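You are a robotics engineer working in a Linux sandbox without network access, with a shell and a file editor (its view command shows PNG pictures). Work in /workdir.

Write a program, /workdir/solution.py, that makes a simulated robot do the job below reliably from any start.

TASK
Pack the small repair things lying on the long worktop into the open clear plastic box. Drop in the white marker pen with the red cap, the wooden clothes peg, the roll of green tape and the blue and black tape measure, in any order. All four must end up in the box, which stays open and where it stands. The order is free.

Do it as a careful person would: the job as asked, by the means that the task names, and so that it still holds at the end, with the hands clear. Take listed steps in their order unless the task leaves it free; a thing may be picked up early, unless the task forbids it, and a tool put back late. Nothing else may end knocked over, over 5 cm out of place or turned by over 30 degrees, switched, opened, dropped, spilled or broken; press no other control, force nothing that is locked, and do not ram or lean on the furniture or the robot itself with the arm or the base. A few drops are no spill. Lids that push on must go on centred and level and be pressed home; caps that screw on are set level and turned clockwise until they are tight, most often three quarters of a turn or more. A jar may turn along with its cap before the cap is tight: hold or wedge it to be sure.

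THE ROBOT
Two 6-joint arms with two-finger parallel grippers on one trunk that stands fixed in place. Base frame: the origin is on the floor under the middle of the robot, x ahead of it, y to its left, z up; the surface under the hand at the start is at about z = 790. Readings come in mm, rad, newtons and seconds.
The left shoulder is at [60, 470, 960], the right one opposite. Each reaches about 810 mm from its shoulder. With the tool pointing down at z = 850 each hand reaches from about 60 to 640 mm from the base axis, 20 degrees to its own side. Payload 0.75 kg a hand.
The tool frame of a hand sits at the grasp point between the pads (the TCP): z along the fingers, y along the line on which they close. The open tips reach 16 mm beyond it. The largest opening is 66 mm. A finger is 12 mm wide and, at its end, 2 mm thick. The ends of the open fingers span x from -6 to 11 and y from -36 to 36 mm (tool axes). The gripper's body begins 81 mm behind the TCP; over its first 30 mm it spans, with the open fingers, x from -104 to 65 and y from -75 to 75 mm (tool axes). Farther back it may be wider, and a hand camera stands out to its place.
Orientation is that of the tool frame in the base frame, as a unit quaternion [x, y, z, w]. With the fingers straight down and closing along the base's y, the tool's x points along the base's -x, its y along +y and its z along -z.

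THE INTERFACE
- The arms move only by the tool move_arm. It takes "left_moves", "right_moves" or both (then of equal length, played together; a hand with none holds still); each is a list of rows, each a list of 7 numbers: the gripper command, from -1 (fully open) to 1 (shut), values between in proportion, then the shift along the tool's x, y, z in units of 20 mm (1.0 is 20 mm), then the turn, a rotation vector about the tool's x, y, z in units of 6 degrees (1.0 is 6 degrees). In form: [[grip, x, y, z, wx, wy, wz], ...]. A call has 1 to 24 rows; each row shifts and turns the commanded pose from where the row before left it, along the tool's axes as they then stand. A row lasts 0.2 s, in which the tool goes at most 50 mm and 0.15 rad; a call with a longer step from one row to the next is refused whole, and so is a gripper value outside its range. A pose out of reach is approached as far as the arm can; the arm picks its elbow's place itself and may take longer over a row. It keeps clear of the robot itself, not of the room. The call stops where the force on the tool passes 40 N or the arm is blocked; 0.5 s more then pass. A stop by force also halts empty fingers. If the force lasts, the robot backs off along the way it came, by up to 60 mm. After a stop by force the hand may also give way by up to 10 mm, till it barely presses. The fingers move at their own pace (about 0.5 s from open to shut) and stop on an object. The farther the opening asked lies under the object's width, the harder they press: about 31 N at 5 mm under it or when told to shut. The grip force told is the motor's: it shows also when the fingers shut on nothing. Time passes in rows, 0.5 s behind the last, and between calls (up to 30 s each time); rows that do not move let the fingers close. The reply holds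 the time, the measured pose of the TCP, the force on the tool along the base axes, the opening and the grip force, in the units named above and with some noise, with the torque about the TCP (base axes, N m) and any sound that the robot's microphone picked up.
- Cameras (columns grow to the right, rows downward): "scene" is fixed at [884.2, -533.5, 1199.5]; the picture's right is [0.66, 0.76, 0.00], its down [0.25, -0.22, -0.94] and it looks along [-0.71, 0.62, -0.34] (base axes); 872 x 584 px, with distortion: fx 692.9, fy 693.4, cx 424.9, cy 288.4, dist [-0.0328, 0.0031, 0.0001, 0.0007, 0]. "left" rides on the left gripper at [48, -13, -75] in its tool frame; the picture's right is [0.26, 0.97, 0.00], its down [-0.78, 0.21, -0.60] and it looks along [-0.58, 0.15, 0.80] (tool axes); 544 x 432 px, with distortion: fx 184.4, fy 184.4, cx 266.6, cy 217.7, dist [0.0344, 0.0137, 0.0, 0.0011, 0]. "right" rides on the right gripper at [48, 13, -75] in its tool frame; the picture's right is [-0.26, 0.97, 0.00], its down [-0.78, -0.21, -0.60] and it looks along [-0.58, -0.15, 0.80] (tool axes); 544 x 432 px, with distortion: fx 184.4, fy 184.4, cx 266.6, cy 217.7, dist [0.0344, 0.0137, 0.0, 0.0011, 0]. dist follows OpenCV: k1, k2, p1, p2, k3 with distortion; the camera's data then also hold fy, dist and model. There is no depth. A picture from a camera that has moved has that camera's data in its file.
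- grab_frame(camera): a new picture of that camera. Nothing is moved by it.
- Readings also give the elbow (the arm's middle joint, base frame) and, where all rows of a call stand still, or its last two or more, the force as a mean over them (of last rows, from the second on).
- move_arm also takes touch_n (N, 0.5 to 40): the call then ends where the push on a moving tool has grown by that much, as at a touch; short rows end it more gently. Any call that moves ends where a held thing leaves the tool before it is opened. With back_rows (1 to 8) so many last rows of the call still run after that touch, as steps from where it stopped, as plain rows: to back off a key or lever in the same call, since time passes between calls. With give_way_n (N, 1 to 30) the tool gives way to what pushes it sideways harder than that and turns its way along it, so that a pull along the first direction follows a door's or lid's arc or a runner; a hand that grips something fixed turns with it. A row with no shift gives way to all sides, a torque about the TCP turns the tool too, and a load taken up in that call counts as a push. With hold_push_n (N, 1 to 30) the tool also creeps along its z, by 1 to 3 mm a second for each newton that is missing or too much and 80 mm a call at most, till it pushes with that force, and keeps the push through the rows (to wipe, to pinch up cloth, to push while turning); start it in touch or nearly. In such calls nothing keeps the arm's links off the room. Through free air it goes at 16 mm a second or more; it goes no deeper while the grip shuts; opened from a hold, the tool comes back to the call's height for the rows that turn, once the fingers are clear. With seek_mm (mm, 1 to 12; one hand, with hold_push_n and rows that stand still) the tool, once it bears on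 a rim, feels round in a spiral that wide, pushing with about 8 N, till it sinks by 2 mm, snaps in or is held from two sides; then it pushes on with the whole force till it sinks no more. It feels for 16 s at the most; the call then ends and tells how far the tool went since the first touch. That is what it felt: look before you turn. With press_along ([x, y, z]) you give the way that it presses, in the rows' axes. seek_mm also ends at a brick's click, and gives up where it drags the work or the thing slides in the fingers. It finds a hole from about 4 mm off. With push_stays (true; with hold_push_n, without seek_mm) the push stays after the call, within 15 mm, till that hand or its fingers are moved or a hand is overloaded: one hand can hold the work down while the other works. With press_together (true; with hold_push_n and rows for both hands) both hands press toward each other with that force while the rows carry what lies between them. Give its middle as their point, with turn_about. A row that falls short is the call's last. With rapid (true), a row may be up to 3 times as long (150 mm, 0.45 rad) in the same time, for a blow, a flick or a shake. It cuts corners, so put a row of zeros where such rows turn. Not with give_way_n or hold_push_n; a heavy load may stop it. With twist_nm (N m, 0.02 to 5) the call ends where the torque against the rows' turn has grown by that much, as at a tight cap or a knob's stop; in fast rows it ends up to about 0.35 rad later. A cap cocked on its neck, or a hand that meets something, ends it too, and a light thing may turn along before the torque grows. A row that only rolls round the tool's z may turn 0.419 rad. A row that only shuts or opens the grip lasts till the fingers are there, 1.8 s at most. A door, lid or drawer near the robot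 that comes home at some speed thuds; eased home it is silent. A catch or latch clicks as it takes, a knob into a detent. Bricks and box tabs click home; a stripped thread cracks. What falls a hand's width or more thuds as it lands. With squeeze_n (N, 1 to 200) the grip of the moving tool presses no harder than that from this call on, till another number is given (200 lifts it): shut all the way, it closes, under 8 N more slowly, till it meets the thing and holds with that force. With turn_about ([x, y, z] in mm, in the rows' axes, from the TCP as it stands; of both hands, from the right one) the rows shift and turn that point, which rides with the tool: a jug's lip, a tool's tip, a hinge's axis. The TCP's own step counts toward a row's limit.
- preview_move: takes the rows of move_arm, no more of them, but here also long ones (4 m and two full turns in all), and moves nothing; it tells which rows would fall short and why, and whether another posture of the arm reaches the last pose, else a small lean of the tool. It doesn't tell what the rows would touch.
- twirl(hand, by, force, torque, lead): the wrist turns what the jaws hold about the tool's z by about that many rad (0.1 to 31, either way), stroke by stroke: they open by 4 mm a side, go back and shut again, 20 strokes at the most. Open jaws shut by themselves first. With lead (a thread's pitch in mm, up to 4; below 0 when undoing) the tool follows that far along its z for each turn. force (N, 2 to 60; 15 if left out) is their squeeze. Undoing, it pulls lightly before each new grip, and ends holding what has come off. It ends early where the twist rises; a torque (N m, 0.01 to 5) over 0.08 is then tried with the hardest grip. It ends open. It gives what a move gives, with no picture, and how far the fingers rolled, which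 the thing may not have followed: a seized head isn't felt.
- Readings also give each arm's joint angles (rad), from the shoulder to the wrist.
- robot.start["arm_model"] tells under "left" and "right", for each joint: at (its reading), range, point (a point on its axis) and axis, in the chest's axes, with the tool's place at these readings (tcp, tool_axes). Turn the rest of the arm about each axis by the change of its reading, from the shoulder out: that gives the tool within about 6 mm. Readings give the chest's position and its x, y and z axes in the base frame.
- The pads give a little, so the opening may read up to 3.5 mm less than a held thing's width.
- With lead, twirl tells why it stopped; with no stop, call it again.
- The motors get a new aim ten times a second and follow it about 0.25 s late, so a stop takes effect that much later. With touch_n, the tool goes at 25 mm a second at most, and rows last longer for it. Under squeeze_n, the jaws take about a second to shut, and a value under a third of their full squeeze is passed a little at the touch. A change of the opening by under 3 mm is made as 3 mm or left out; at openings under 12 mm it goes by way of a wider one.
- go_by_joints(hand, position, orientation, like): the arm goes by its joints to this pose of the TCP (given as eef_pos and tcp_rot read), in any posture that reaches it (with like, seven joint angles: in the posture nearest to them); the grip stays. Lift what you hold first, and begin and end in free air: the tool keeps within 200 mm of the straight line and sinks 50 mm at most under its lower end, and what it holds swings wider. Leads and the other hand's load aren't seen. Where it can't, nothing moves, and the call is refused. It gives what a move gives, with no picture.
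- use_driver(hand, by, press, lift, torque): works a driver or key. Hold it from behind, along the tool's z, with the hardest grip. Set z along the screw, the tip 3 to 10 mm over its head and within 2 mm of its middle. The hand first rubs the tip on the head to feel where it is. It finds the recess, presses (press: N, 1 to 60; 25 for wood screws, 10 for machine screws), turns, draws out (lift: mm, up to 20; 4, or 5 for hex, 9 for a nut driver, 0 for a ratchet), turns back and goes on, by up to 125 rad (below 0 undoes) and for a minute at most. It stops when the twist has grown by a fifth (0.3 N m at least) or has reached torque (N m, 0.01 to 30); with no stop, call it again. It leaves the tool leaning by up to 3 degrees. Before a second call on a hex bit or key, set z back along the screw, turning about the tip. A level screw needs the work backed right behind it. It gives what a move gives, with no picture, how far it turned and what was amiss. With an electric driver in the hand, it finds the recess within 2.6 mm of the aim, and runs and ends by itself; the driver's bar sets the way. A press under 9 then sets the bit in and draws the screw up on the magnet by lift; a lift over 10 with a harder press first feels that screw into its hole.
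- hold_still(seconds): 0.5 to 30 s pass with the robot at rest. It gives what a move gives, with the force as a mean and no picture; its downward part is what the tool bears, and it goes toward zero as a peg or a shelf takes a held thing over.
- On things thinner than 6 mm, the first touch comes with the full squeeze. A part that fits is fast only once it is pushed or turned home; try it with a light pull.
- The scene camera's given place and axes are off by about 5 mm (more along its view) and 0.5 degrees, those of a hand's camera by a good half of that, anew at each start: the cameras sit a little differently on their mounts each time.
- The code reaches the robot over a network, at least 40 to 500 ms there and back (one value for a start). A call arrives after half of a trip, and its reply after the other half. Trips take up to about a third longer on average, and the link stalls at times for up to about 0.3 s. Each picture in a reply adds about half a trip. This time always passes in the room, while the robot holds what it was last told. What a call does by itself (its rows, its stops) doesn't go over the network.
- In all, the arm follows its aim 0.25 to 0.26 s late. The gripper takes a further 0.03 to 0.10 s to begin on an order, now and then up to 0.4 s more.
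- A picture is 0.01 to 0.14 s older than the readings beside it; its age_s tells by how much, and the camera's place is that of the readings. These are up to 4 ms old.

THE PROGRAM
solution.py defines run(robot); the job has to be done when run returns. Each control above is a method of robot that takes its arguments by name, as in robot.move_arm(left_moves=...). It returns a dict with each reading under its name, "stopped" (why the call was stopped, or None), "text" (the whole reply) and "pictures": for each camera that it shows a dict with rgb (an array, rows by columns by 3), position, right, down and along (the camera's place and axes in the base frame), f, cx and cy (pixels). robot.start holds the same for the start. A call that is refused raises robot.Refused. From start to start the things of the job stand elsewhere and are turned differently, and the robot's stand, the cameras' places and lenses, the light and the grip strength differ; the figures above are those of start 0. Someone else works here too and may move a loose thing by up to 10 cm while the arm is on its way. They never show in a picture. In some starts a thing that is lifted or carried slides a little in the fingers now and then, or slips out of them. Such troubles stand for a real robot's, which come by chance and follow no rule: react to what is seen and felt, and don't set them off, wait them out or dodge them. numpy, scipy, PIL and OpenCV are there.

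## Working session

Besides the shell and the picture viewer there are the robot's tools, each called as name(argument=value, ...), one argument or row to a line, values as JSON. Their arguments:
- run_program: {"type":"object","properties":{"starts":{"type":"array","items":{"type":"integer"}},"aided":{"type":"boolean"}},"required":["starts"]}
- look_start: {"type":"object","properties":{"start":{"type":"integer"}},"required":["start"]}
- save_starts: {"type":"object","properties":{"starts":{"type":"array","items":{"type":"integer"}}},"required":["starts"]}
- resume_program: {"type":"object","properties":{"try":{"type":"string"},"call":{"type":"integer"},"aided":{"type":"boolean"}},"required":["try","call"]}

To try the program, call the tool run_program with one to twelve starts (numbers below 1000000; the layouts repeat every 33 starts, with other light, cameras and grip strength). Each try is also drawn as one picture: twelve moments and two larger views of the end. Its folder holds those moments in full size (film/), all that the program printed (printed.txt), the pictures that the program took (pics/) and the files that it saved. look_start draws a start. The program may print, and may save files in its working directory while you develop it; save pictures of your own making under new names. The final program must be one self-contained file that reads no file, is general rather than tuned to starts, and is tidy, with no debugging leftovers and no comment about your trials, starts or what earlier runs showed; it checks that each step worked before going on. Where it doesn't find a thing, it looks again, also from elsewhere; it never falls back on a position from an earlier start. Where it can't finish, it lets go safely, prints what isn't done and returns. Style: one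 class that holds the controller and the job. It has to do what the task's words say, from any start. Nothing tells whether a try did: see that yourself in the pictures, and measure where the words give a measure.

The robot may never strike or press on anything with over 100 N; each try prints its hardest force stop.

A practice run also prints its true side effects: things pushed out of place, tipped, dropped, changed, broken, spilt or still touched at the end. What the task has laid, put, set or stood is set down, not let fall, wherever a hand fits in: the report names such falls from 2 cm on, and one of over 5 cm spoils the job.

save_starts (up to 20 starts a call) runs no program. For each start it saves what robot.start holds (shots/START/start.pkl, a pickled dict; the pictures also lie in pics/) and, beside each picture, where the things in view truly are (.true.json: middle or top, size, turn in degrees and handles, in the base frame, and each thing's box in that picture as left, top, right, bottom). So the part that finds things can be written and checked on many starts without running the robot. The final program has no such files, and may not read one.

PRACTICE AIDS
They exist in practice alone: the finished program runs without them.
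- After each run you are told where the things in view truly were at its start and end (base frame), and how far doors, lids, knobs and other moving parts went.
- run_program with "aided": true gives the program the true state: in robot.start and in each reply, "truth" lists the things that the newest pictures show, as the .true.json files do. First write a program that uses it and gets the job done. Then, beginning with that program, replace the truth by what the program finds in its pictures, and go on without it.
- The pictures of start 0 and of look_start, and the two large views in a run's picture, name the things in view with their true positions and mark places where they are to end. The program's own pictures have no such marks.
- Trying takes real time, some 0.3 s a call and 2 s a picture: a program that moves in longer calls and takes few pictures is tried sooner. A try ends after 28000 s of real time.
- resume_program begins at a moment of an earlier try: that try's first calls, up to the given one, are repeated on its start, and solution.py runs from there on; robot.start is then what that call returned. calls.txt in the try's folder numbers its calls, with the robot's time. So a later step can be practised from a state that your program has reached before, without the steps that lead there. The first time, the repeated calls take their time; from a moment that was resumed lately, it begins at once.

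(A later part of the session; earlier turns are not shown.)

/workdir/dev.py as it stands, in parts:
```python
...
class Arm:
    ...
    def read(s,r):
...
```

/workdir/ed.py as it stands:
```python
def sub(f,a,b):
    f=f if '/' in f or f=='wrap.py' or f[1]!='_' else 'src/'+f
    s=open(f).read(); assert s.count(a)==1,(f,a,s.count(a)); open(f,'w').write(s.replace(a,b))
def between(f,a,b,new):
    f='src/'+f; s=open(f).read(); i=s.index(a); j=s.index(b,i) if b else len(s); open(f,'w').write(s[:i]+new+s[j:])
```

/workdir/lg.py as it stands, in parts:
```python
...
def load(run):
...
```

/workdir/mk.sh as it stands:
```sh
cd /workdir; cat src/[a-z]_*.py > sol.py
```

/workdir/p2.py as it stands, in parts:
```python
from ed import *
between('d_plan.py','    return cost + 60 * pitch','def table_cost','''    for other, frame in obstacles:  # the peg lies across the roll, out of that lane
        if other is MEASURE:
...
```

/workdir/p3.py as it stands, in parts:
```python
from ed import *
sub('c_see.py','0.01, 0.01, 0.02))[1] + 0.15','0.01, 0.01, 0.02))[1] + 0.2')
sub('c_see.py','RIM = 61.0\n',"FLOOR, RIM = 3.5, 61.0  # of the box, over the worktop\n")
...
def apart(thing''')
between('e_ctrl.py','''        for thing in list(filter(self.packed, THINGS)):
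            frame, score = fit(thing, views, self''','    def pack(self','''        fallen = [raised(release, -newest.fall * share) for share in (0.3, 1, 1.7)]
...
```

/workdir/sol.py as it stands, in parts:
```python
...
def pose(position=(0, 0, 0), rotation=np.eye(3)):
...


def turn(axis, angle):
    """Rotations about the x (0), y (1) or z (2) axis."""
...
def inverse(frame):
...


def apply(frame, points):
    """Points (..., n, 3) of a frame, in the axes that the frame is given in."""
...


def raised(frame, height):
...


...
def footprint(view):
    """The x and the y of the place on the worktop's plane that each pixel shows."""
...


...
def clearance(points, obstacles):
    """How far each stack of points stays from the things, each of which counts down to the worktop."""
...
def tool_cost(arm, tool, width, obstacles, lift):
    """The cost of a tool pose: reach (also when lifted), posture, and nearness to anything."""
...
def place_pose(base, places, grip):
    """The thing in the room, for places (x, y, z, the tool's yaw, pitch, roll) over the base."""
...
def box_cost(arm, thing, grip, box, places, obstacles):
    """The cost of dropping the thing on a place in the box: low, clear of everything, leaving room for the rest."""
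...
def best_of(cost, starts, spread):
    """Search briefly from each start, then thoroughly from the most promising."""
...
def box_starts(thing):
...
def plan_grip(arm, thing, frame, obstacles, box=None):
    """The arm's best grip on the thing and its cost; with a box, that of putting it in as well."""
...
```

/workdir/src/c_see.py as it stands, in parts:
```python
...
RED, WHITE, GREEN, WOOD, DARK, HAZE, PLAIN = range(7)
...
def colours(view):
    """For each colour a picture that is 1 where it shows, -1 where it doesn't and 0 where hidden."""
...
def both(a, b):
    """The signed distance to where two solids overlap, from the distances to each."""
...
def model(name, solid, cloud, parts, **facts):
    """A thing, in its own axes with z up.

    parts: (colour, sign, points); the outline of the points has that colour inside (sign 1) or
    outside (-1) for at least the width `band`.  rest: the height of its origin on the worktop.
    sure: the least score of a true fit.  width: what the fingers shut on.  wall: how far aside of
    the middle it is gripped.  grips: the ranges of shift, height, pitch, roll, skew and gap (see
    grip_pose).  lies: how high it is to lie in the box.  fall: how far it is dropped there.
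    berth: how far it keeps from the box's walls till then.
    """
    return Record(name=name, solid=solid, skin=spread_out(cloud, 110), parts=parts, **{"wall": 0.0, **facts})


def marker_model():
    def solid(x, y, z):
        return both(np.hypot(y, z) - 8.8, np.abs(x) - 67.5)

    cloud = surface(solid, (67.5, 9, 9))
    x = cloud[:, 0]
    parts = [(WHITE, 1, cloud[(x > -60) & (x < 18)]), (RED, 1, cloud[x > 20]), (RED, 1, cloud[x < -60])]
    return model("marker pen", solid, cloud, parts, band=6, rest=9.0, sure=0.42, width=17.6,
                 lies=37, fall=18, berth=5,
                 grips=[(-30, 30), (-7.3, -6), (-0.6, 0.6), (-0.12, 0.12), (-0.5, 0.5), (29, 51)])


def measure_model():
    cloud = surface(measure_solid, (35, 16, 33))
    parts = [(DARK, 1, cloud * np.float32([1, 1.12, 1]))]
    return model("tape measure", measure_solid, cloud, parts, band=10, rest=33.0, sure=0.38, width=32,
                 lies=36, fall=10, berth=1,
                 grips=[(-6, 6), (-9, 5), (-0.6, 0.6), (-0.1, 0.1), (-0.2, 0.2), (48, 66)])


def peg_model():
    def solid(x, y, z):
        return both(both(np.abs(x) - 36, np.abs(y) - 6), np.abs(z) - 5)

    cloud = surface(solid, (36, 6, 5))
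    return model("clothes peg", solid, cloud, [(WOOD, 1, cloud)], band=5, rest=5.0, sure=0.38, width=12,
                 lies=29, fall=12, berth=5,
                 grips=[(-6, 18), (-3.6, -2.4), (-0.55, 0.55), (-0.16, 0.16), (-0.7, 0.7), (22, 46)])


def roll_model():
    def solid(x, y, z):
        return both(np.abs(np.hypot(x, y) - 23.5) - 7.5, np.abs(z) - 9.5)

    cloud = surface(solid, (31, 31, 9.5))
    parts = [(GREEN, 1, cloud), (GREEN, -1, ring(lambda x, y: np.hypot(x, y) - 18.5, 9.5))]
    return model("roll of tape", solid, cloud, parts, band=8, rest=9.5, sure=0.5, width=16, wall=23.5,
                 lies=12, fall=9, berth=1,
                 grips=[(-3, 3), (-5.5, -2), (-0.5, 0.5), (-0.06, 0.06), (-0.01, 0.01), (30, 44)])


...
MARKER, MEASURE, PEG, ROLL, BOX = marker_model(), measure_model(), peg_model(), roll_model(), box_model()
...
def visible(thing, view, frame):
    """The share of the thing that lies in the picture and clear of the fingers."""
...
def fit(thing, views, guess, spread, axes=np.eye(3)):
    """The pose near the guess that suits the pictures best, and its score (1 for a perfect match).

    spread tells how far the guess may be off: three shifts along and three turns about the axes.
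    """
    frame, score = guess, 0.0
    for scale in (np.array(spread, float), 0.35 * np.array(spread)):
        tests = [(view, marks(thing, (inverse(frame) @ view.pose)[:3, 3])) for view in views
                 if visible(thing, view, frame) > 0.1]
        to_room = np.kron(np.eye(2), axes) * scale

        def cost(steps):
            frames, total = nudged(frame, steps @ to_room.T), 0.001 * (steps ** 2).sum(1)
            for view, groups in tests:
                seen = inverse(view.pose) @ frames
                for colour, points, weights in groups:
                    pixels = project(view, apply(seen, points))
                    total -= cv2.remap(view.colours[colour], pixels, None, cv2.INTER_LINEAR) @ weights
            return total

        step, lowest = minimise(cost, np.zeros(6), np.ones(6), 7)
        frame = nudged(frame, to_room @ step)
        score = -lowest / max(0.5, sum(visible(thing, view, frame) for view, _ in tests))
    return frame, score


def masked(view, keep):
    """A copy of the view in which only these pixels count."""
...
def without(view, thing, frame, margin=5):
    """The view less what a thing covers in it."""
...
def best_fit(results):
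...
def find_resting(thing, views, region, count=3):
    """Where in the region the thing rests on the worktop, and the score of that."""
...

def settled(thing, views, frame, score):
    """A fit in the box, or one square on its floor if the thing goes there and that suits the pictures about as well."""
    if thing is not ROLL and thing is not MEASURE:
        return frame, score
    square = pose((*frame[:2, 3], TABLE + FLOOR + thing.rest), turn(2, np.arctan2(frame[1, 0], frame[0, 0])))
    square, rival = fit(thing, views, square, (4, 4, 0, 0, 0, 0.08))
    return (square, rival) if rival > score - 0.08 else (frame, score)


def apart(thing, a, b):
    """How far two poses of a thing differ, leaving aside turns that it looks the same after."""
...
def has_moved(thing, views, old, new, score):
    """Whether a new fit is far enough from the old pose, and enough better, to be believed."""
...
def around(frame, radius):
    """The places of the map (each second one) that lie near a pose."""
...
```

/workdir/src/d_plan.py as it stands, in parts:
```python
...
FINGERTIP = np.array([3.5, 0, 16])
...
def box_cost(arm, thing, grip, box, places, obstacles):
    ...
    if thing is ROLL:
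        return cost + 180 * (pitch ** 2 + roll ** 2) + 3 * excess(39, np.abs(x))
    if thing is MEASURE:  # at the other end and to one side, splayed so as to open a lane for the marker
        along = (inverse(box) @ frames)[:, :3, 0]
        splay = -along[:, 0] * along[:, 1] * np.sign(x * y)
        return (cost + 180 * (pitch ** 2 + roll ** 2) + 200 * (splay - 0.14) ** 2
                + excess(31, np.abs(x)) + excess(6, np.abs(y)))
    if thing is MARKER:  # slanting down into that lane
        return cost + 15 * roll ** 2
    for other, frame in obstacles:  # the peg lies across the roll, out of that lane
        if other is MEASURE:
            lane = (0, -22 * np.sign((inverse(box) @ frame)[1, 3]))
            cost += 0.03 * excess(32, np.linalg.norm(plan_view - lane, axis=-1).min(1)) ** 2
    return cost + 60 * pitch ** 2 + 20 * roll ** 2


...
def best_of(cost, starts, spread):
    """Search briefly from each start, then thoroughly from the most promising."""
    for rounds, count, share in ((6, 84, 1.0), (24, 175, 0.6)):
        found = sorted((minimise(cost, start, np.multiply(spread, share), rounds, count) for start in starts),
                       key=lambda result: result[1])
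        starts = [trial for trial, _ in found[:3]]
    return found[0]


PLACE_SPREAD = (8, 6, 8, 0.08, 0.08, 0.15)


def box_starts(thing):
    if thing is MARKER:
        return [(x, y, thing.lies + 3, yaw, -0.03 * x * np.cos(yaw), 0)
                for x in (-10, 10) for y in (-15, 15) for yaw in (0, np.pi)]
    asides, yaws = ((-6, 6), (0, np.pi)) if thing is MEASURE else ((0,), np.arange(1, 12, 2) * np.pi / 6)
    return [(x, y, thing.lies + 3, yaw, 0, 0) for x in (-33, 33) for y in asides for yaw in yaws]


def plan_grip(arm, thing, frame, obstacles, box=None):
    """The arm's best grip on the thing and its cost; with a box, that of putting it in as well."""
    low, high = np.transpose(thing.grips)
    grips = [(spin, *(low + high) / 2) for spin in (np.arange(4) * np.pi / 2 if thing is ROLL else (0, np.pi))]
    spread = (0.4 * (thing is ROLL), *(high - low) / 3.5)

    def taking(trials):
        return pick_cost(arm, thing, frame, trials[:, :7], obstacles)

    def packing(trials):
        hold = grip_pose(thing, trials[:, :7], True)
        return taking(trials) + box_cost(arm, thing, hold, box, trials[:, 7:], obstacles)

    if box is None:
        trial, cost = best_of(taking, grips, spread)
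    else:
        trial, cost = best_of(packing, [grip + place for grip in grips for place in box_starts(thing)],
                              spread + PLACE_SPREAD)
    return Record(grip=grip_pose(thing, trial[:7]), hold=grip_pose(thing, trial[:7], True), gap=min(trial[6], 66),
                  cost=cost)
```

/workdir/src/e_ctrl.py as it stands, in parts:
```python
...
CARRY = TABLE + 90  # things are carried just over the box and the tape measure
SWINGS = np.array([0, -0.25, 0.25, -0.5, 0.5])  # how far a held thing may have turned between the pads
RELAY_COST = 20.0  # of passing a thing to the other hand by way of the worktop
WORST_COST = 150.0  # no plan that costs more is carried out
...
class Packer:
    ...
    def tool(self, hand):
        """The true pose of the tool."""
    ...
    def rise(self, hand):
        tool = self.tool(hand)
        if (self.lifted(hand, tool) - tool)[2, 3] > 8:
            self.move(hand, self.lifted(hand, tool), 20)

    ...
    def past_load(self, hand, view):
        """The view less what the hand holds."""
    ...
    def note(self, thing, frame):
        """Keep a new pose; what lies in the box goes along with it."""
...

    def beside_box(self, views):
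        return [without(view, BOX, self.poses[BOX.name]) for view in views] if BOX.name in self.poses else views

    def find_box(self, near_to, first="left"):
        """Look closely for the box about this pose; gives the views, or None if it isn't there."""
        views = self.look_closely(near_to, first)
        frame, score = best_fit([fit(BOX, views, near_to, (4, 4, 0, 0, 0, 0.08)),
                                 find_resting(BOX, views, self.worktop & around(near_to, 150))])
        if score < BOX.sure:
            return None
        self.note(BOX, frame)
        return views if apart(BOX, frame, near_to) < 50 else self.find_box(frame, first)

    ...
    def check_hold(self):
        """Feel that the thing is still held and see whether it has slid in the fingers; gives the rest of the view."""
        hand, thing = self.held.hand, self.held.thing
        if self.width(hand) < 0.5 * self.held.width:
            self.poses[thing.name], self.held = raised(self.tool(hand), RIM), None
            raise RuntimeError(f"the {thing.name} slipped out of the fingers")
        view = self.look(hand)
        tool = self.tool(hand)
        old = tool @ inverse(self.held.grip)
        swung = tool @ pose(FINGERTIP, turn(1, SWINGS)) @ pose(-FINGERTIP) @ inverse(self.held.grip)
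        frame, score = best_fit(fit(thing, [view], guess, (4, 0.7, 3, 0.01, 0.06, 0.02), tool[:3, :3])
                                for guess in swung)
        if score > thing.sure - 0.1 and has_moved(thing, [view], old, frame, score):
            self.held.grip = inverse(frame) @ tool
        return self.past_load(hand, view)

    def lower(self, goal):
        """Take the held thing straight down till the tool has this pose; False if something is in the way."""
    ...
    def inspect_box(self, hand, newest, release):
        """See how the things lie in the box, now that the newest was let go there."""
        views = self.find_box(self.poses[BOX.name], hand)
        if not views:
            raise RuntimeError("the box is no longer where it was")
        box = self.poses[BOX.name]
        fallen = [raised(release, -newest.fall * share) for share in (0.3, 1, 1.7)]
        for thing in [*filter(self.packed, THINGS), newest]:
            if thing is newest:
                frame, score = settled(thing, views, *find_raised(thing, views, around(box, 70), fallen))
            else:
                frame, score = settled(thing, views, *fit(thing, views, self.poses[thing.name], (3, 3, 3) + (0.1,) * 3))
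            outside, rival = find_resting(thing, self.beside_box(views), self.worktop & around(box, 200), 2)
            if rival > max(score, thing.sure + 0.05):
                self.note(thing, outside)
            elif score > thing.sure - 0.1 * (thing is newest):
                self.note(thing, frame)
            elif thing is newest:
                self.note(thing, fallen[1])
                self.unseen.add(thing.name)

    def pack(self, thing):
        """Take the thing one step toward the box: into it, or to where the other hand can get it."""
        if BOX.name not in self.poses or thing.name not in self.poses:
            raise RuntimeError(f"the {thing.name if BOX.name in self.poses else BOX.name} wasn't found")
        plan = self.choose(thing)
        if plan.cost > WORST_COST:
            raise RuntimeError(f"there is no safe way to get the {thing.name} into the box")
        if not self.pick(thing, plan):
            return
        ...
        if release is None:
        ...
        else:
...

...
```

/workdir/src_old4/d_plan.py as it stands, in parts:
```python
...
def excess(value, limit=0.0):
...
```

View /workdir/v/a.png

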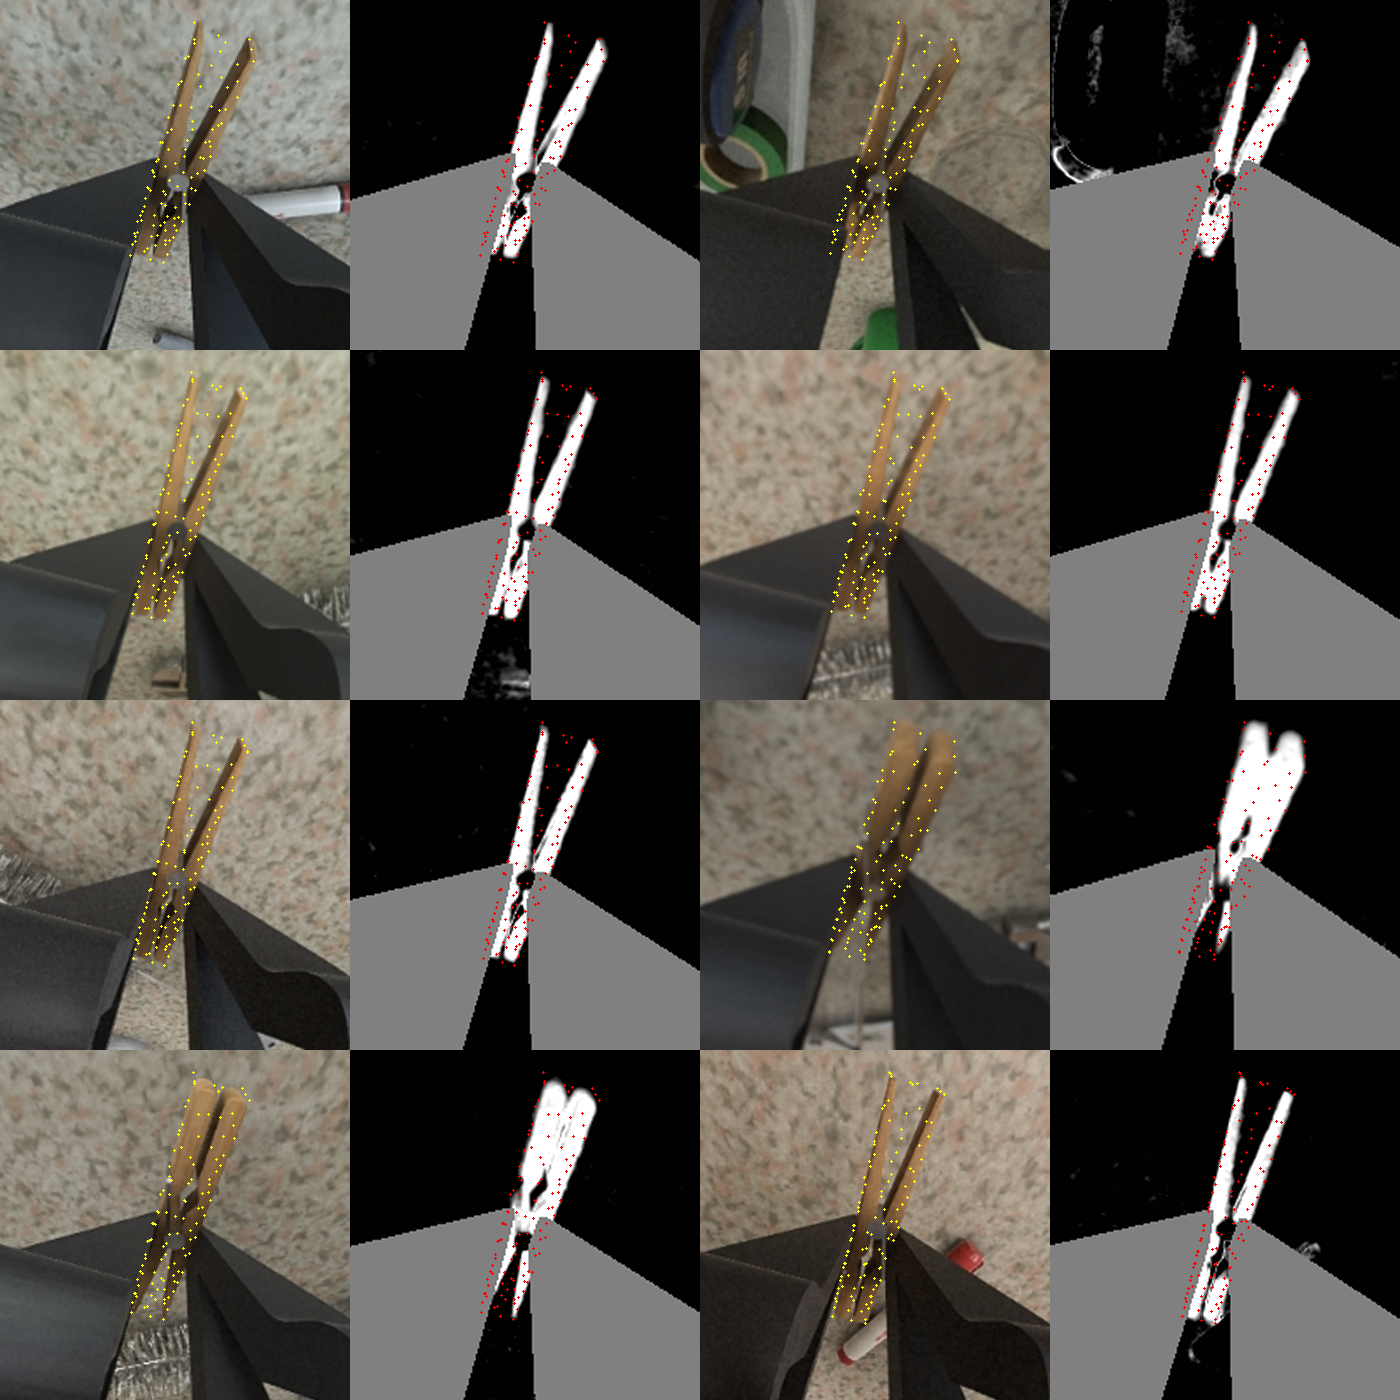

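```bash
cd /workdir; cat > p4.py <<'E'
from ed import *
sub('c_see.py','''        score = -lowest / max(0.5, sum(visible(thing, view, frame) for view, _ in tests))''','''        score = -lowest / max(0.5, 0.5 * len(tests), sum(visible(thing, view, frame) for view, _ in tests))''')
sub('c_see.py','def settled(','''def find_held(thing, view, tool, grip):
    """The pose of a thing that may have slid or swung between the fingers, or None if it is still in this grip."""
    if thing is PEG:  # from so near, the gap between its tails shows, which the model doesn't have
        view.colours[WOOD] = view.free * cv2.morphologyEx(view.colours[WOOD], cv2.MORPH_CLOSE, np.ones((35, 35)))
    swings = pose(FINGERTIP, turn(1, np.array([0, -0.25, 0.25, -0.5, 0.5]))) @ pose(-FINGERTIP)
    guesses = tool @ swings @ inverse(grip)
    frame, score = best_fit(fit(thing, [view], guess, (4, 0.7, 3, 0.01, 0.06, 0.02), tool[:3, :3]) for guess in guesses)
    return frame if score > thing.sure - 0.1 and has_moved(thing, [view], guesses[0], frame, score) else None


def settled(''')
between('e_ctrl.py','''        tool = self.tool(hand)
        old = tool @ inverse(self.held.grip)''','        return self.past_load(hand, view)\n\n    def lower','''        frame = find_held(thing, view, self.tool(hand), self.held.grip)
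        if frame is not None:
            self.held.grip = inverse(frame) @ self.tool(hand)
''')
between('e_ctrl.py','SWINGS =','RELAY_COST','')
between('e_ctrl.py','    def beside_box','    def find_box','''    def beside_box(self, views):
        """The views less the box and what stands out of it."""
        for thing in (BOX, *filter(self.packed, (MEASURE, MARKER))):
            if thing.name in self.poses and thing.name not in self.unseen:
                views = [without(view, thing, self.poses[thing.name], 7) for view in views]
        return views

''')
between('e_ctrl.py','            outside, rival = find_resting(thing, self.beside','    def pack(self','''            if score > thing.sure - 0.1 * (thing is newest):
                self.note(thing, frame)
            elif thing is newest:
                self.note(thing, fallen[1])
                self.unseen.add(thing.name)
            if score < thing.sure + 0.1:
                outside, rival = find_resting(thing, self.beside_box(views), self.worktop & around(box, 200), 2)
                if rival > max(score, thing.sure + 0.05):
                    self.note(thing, outside)

''')
sub('c_see.py','both(np.hypot(y, z) - 8.8, np.abs(x) - 67.5)','both(np.hypot(y, z) - np.interp(x, [18, 22], [8.4, 9.3]), np.abs(x) - 67.5)')
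sub('d_plan.py','return cost + 15 * roll ** 2','return cost + 15 * roll ** 2 + 800 * excess(0.43, np.abs(pitch)) ** 2 + excess(8, np.abs(x))')
sub('d_plan.py','-0.03 * x * np.cos(yaw)','-0.043 * x * np.cos(yaw)')
sub('c_see.py','lies=37, fall=18','lies=42, fall=18')
E
python p4.py; sh mk.sh; cat > e6.py <<'E'
from lg import *
import sys,glob,sol
g=sol.has_moved
def hm(thing,views,old,new,score):
    print('%.0f:%.2f/%.2f'%(apart(thing,old,new),score,fit(thing, views, old, (1, 1, 1, 0.01, 0.01, 0.02))[1]),end=' '); return False
sol.has_moved=hm
for r in sorted(glob.glob('runs/0[12][90]*/log.pkl'))[1:]:
    vs,d=load(r[5:-8]); print(r[5:-8],end=' ')
    ks=[k for k,v in enumerate(vs) if getattr(v,'held',None) and v.held[0]=='clothes peg']
    if not ks: continue
    g0=vs[ks[0]].held[1]
    for k in ks[:2]:
        v=vs[k]; v.colours=colours(v); v=masked(v,footprint(v)[0]>d['front']+12); find_held(PEG,v,v.tool,g0)
    print()
E
python e6.py & python pl.py "range(0,10)" | awk -F'|' '{print $1,$5}' > v/p1.txt; wait; cat v/p1.txt
```

```text
019_start35 4:0.69/0.68 15:0.65/0.59 
019_start37 5:0.84/0.85 11:0.82/0.81 
019_start39 21:0.96/0.89 21:0.95/0.88 
019_start43 15:0.86/0.88 16:0.79/0.79 
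019_start52 5:0.86/0.84 17:0.87/0.85 
019_start54 5:0.89/0.84 7:0.73/0.69 
019_start59 17:0.87/0.77 18:0.68/0.60 
019_start61 29:0.87/0.88 5:0.82/0.76 
019_start64 11:0.92/0.91 23:0.81/0.81 
020_start66 27:0.87/0.83 21:0.65/0.62 
020_start68 17:0.73/0.67 10:0.58/0.54 
020_start70 11:0.87/0.83 12:0.86/0.83 
020_start72 12:0.84/0.83 11:0.86/0.81 
020_start75 6:0.87/0.85 14:0.71/0.67 
020_start78 19:1.02/0.83 18:0.82/0.69 
020_start81 18:0.89/0.77 17:0.72/0.59 
020_start94 28:0.96/0.89 21:0.94/0.91 
 0     l s 1 18  -9, 15, 10 z62>39 t34 l26 c4/3 318/563 18
 1     l s 2 10  -9, 16,  8 z60>37 t25 l20 c7/4 406/557 22
 2     l s 0  8  -9, 17,  7 z60>38 t26 l12 c7/3 349/555 21
 3     l s 1 24  -8,-18, -6 z60>37 t39 l34 c10/3 412/563 18
 4     l s 1 17  11, 16, -8 z60>43 t30 l34 c4/3 379/563 16
 5     l s 1 10  -9,-16, -8 z60>37 t25 l29 c5/3 372/525 27
 6     l s 1 17  -8,-17, -7 z65>39 t26 l34 c4/4 408/580 21
 7     l s 3 34   8,-19,  9 z75>64 t29 l34 c11/3 444/542 27
 8  l29r s 1 11  -9,-16, -8 z60>37 t25 l25 c5/3 505/527 24
 9     l s 3 15   9,-17,  7 z60>36 t31 l29 c4/3 486/563 13
```

```bash
cd /workdir; cat > e7.py <<'E'
exec(open('pl.py').read())
for rep in range(3):
    P.poses['marker pen']=F0
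    for hand in ('left',):
        o=plan_grip(P.arms[hand],MARKER,F0,obs,box); G=o.hold
        pl,c=best_of(lambda p:box_cost(a,T,G,box,p,obs),box_starts(T),PLACE_SPREAD)
        print(round(o.cost),round(c),pl.round(2),G[:3,3].round(),G[:3,2].round(2))
        for dz in (0,-5,-10,-15):
            q=(pl+[0,0,dz,0,0,0])[None]; Fr=place_pose(box,q,G); ld=apply(Fr,T.skin); tool=raised(Fr,T.fall)@G
            print('   ',dz,box_cost(a,T,G,box,q,obs).round(),'tool',tool_cost(a,tool,T.width+RELEASE,obs,30).round(),[(t.name[:4],clearance(ld,[(t,f)]).round(1)[0],clearance(ld+[0,0,18],[(t,f)]).round(1)[0]) for t,f in obs])
E
python e7.py "[7]" | sed 's/np.float64//g'
```

```text
 7 |   r s 1 32  39, -1, 74 z29>14 t13 l19 c4/2 488/578|   l s 1 22 -31, -6,-11 z50>37 t 7 l29 c4/2 428/577|   l s 4  8  35, -3, 44 z42>31 t17 l17 c4/5 517/565|   l s 4 28   8, 18, -6 z60>38 t41 l33 c7/3 380/564 17
36 43 [ 5.75 10.81 51.96  3.1  -0.39 -0.25] [-2. -0. 10.] [-0.08 -0.   -1.  ]
    0 [43.] tool [4.] [('box', (1.8), (4.1)), ('roll', (-3.0), (13.2)), ('tape', (-3.2), (5.8)), ('clot', (-3.2), (3.8))]
    -5 [158.] tool [31.] [('box', (1.2), (3.4)), ('roll', (-6.3), (8.2)), ('tape', (-4.0), (0.9)), ('clot', (-3.9), (-0.4))]
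    -10 [284.] tool [94.] [('box', (0.4), (2.8)), ('roll', (-6.3), (3.2)), ('tape', (-5.4), (-1.2)), ('clot', (-5.0), (-3.3))]
    -15 [413.] tool [152.] [('box', (-0.4), (2.2)), ('roll', (-6.3), (-1.8)), ('tape', (-6.7), (-2.6)), ('clot', (-5.0), (-3.2))]
23 20 [ 8.48 18.48 42.    3.03  0.41 -0.6 ] [12. -0. 12.] [-0.32  0.   -0.95]
    0 [20.] tool [4.] [('box', (0.4), (3.0)), ('roll', (12.1), (28.4)), ('tape', (2.6), (2.6)), ('clot', (10.3), (26.3))]
    -5 [23.] tool [4.] [('box', (-0.4), (2.3)), ('roll', (7.2), (24.0)), ('tape', (2.6), (2.6)), ('clot', (6.5), (22.1))]
    -10 [34.] tool [4.] [('box', (-2.0), (1.5)), ('roll', (2.5), (19.5)), ('tape', (2.6), (2.6)), ('clot', (1.6), (17.5))]
    -15 [38.] tool [4.] [('box', (-2.0), (0.8)), ('roll', (0.7), (15.1)), ('tape', (2.6), (2.6)), ('clot', (-1.6), (12.9))]
39 23 [ 8.49 18.47 42.   -0.11 -0.41  0.6 ] [18.  0. 10.] [-0.22  0.   -0.98]
    0 [23.] tool [7.] [('box', (0.4), (3.0)), ('roll', (12.1), (28.4)), ('tape', (2.6), (2.6)), ('clot', (10.3), (26.2))]
    -5 [26.] tool [7.] [('box', (-0.4), (2.3)), ('roll', (7.2), (24.0)), ('tape', (2.6), (2.6)), ('clot', (6.5), (22.1))]
    -10 [40.] tool [9.] [('box', (-2.0), (1.6)), ('roll', (2.5), (19.6)), ('tape', (2.6), (2.6)), ('clot', (1.5), (17.4))]
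    -15 [46.] tool [11.] [('box', (-2.0), (0.9)), ('roll', (0.6), (15.1)), ('tape', (2.6), (2.6)), ('clot', (-1.6), (12.8))]
```

```bash
cd /workdir; cat > p5.py <<'E'
from ed import *
between('d_plan.py','def box_starts','def plan_grip','''def box_starts(thing):
    """The thing's usual place, mirrored into each quarter of the box, with the tool either way round."""
    x, y, splay, slant = thing.spot
    return [(end * x, side * y, thing.lies + 2, way - splay * end * side, -slant * end * np.cos(way), 0)
            for end in (1, -1) for side in (1, -1) for way in (0, np.pi)]


''')
sub('d_plan.py','PLACE_SPREAD = (8, 6, 8, 0.08, 0.08, 0.15)','PLACE_SPREAD = (4, 3, 5, 0.08, 0.08, 0.18)')
sub('d_plan.py','((6, 84, 1.0), (24, 175, 0.6))','((9, 98, 1.0), (24, 175, 0.6))')
sub('c_see.py','lies=42, fall=18','spot=(9, 16.5, 0.13, 0.43), lies=42, fall=18')
sub('c_see.py','lies=36, fall=10','spot=(32, 6, 0.14, 0), lies=36, fall=10')
sub('c_see.py','lies=29, fall=12','spot=(34, 2, 0.8, 0), lies=29, fall=12')
sub('c_see.py','lies=12, fall=9','spot=(39, 0, 1.3, 0), lies=12, fall=9')
sub('c_see.py','''grip_pose).  lies: how high it is to lie in the box.  fall: how far it is dropped there.
    berth: how far it keeps from the box's walls till then.''','''grip_pose).  spot: about where it goes in the box (x, y, yaw, pitch), and lies: how high.
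    fall: how far it is dropped there.  berth: how far it keeps from the box's walls till then.''')
E
python p5.py; sh mk.sh; (python pl.py "range(0,17)" > v/p1.txt &  python pl.py "range(17,33)" > v/p2.txt; wait); cat v/p1.txt v/p2.txt | sed 's/ s[ 0-9][0-9]//g; s/ [0-9]*\/[0-9][0-9][0-9]//g; s/  */ /g'
```

```text
 0 | r 26 -40, 1, 75 z29>14 t10 l17 c4/2| r 20 31, -5, 10 z47>37 t 3 l34 c4/2| l 4 -32, 0,-51 z40>29 t 0 l16 c10/5| l 20 -9, 16, 9 z60>39 t34 l26 c4/2 15
 1 | l 21 -39, -2,-89 z21>14 t 1 l23 c5/1| l 1 33, 6, -7 z46>37 t 1 l 4 c4/2| l 5 -34, 3, 41 z41>30 t 2 l16 c8/5| l 9 -9,-17, -8 z60>37 t25 l19 c6/4 19
 2 | r 27 -39, -2,-73 z27>14 t13 l23 c4/1| l 1 33, -6, 8 z45>37 t 0 l 1 c4/2| l 22 -36, -4,-37 z42>31 t 7 l 7 c4/5| l 7 -9, 17, 8 z60>37 t26 l12 c7/4 19
 3 | l 26 -39, -2,-88 z21>14 t 2 l25 c4/1| l 13 32, 5, -8 z46>37 t 2 l29 c4/1| l 4 -37, 5, 39 z41>30 t 9 l11 c5/5| l 23 -8,-18, -6 z60>37 t39 l34 c10/3 16
 4 | r 9 39, -2,-90 z22>14 t 4 l18 c4/1| l 7 -33, -6, -9 z46>37 t 1 l24 c4/1| l 19 35, -4, 38 z43>32 t29 l34 c4/5| l 16 11, 16, -8 z61>44 t31 l34 c4/3 15
 5 |r22l 2 39, 1,-89 z21>14 t 1 l 1 c13/1| l 4 -33, 6, 8 z46>37 t 1 l15 c4/2| l 2 32, 0,-51 z40>29 t 0 l 5 c12/5| l 15 10,-17, 6 z60>38 t30 l20 c9/3 27
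 6 | r 4 -39, 2, 79 z21>14 t 1 l14 c8/1| r 6 34, 7, -6 z47>37 t 6 l12 c4/2|l23r 3 -31, 1, 50 z41>30 t 3 l15 c9/5| l 16 -8,-17, -7 z64>37 t25 l34 c4/4 22
 7 | r 28 40, -3, 72 z29>14 t11 l19 c4/1| l 21 -31, -6,-12 z50>37 t 5 l30 c4/2| l 7 35, -3, 45 z42>31 t17 l17 c4/5| l 25 9, 19, -6 z60>38 t40 l31 c12/2 19
 8 | r 1 -39, 1, 75 z21>14 t 0 l 4 c6/1| r 18 32, 6, -8 z46>37 t 2 l21 c6/2|l22r 1 -31, 0, 51 z40>29 t 0 l 6 c12/5|l29r 11 -9,-16, -8 z60>37 t25 l25 c5/3 32
 9 | r 7 39, -1, 79 z23>14 t 5 l 9 c4/1| r 6 -32, 6, 8 z46>37 t 1 l23 c4/2| l 4 32, -0,-52 z41>30 t 4 l17 c8/5| l 15 9,-17, 7 z60>36 t31 l28 c4/3 19
10 | r 0 -39, -0,-75 z21>14 t 0 l 1 c7/1| l 3 33, -6, 8 z46>37 t 1 l15 c4/1| l 22 -36, -3,-37 z42>31 t21 l33 c6/5| l 9 -9, 16, 8 z60>38 t25 l25 c4/3 22
11 | r 21 39, -2, 70 z26>14 t11 l14 c4/1| r 12 -31, 6, 8 z47>37 t 3 l33 c4/2| l 13 33, -0,-54 z43>32 t 9 l31 c4/5| l 16 9,-17, 8 z60>37 t35 l28 c4/3 15
12 | r 1 -39, 0,-73 z21>14 t 0 l 1 c5/2| r 3 33, 6, -8 z45>37 t 1 l 7 c6/2| l 6 -34, 3, 43 z41>30 t 3 l25 c4/5| l 10 -9,-17, -8 z60>37 t26 l27 c6/4 22
13 | r 1 39, 1,-72 z21>14 t 0 l 1 c5/1| r 3 -32, -6, -8 z46>37 t 1 l13 c4/2| l 16 31, 0, 53 z42>31 t 4 l31 c4/5| l 16 9, 18, -6 z60>37 t34 l34 c5/3 16
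14 |r37l 17 39, 1,-77 z24>14 t 7 l18 c4/1| l 19 -30, -6, -9 z48>37 t 6 l31 c4/2| l 7 37, -4, 43 z42>31 t15 l17 c4/5| l 31 9, 17, -8 z60>40 t30 l22 c16/2 27
15 |r21l 1 39, -1, 75 z21>14 t 0 l 5 c7/1|r21l 1 -32, -6, -8 z45>37 t 1 l 1 c4/2| l 1 31, -0, 51 z41>30 t 1 l 7 c12/5| l 10 9, 16, -8 z60>37 t25 l23 c5/4 33
16 | r 19 39, -2, 76 z25>14 t 9 l14 c4/1| r 12 -31, 6, 8 z47>37 t 3 l33 c4/2| l 43 33, 0,-53 z41>30 t 1 l34 c4/5| l 35 9,-15, 9 z62>42 t43 l34 c4/2 19
17 | r 1 39, -0,-77 z21>14 t 0 l 3 c7/1| r 4 -32, -6, -8 z46>37 t 2 l16 c4/2| l 21 30, -1, 51 z44>33 t 8 l34 c4/5| l 21 9, 18, -6 z60>37 t35 l34 c4/3 11
18 | r 6 -39, -1,-76 z23>14 t 4 l12 c4/1| l 6 33, -6, 9 z46>37 t 1 l20 c4/1| l 13 -35, -3,-40 z43>32 t26 l26 c4/5| l 12 -9, 16, 9 z60>37 t24 l24 c5/3 15
19 | r 7 39, -1,-86 z21>14 t 1 l16 c4/1|l30r 10 -33, -7, -6 z47>37 t 7 l12 c4/1|l29r 4 31, -1, 50 z41>30 t 5 l17 c7/5|l28r 8 9, 17, -6 z59>39 t30 l29 c4/4 33
20 | r 1 -39, -2,-81 z21>14 t 0 l 0 c12/1| r 2 33, 6, -8 z45>37 t 1 l 2 c4/1| l 16 -35, 4, 41 z43>32 t 9 l26 c4/5| l 9 -9,-16, -8 z60>37 t25 l27 c5/4 14
21 |r52l 32 40, -2, 81 z30>14 t 8 l21 c4/2| r 20 -33, -6,-12 z46>37 t 4 l33 c4/1| l 6 32, 0, 52 z41>30 t 2 l25 c5/5| l 25 9, 13,-11 z60>38 t39 l33 c5/3 25
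22 | r 18 39, -0,-81 z24>14 t 7 l20 c4/1| l 1 -33, -6, -9 z45>37 t 1 l 5 c4/2| l 4 35, -5, 38 z41>30 t 3 l19 c6/5| l 9 9, 16, -9 z60>38 t28 l18 c7/3 21
23 |r26l 6 39, 0,-79 z23>14 t 4 l13 c4/1| l 10 -31, -6, -9 z47>37 t 4 l25 c4/2| l 3 37, -4, 41 z41>30 t 7 l 8 c4/5| l 21 8, 18, -6 z60>37 t41 l34 c15/3 26
24 | r 1 39, -0,-79 z21>14 t 0 l 1 c10/1| r 3 -33, -6, -8 z45>37 t 0 l15 c4/1| l 10 35, -4, 39 z42>31 t 5 l31 c4/5| l 11 10, 17, -8 z60>40 t30 l28 c5/4 14
25 |r21l 4 -39, -1,-75 z22>14 t 2 l 8 c6/1| l 3 32, 6, -8 z46>37 t 2 l15 c4/1| l 3 -36, 5, 38 z40>29 t 0 l 0 c5/5| l 17 -9,-16, -8 z60>37 t27 l11 c11/3 25
26 | r 20 -39, -1,-76 z25>14 t 9 l21 c4/1| l 16 32, -6, 13 z46>37 t 5 l34 c4/1| l 25 -36, -3,-35 z47>33 t33 l34 c4/5| l 19 -14, 13, 12 z64>47 t36 l34 c4/3 15
27 | r 1 39, -0,-77 z21>14 t 1 l 3 c7/1| r 4 -32, -6, -8 z46>37 t 2 l17 c4/2|l21r 2 36, -5, 38 z40>29 t 0 l 5 c7/5|l42r 16 9, 17, -8 z60>37 t27 l12 c6/3 31
28 | r 1 -39, 1,-79 z21>14 t 0 l 1 c9/2| r 11 32, 6, -8 z46>37 t 2 l18 c4/2|l22r 2 -32, 0, 49 z40>29 t 0 l 0 c8/5| l 19 -13,-17, -6 z64>47 t37 l34 c4/4 21
29 | r 1 39, -0,-78 z21>14 t 0 l 0 c9/1| r 3 -32, -6, -8 z46>37 t 2 l13 c4/2| r 6 36, -5, 37 z41>30 t 1 l20 c8/5| l 14 9, 18, -6 z60>37 t33 l34 c5/3 17
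30 | r 7 39, 0,-81 z22>14 t 3 l15 c4/1| l 6 -34, 6, 10 z46>37 t 2 l21 c5/1| l 14 35, 5,-36 z42>31 t29 l33 c4/5| l 12 10,-15, 9 z60>40 t28 l28 c4/3 20
31 | r 23 -39, -0, 83 z25>14 t 9 l25 c4/1| r 17 32, -6, 12 z46>37 t 6 l29 c4/1|l38r 17 -36, -6,-36 z43>32 t27 l27 c4/5|l37r 18 -13, 13, 11 z62>45 t33 l33 c4/3 31
32 | r 13 39, 1,-72 z24>14 t 8 l15 c4/1| l 7 -32, 6, 11 z46>37 t 3 l19 c4/1| l 5 32, -1,-48 z42>31 t17 l18 c4/5| l 15 9,-14, 11 z60>38 t24 l23 c7/3 14
```

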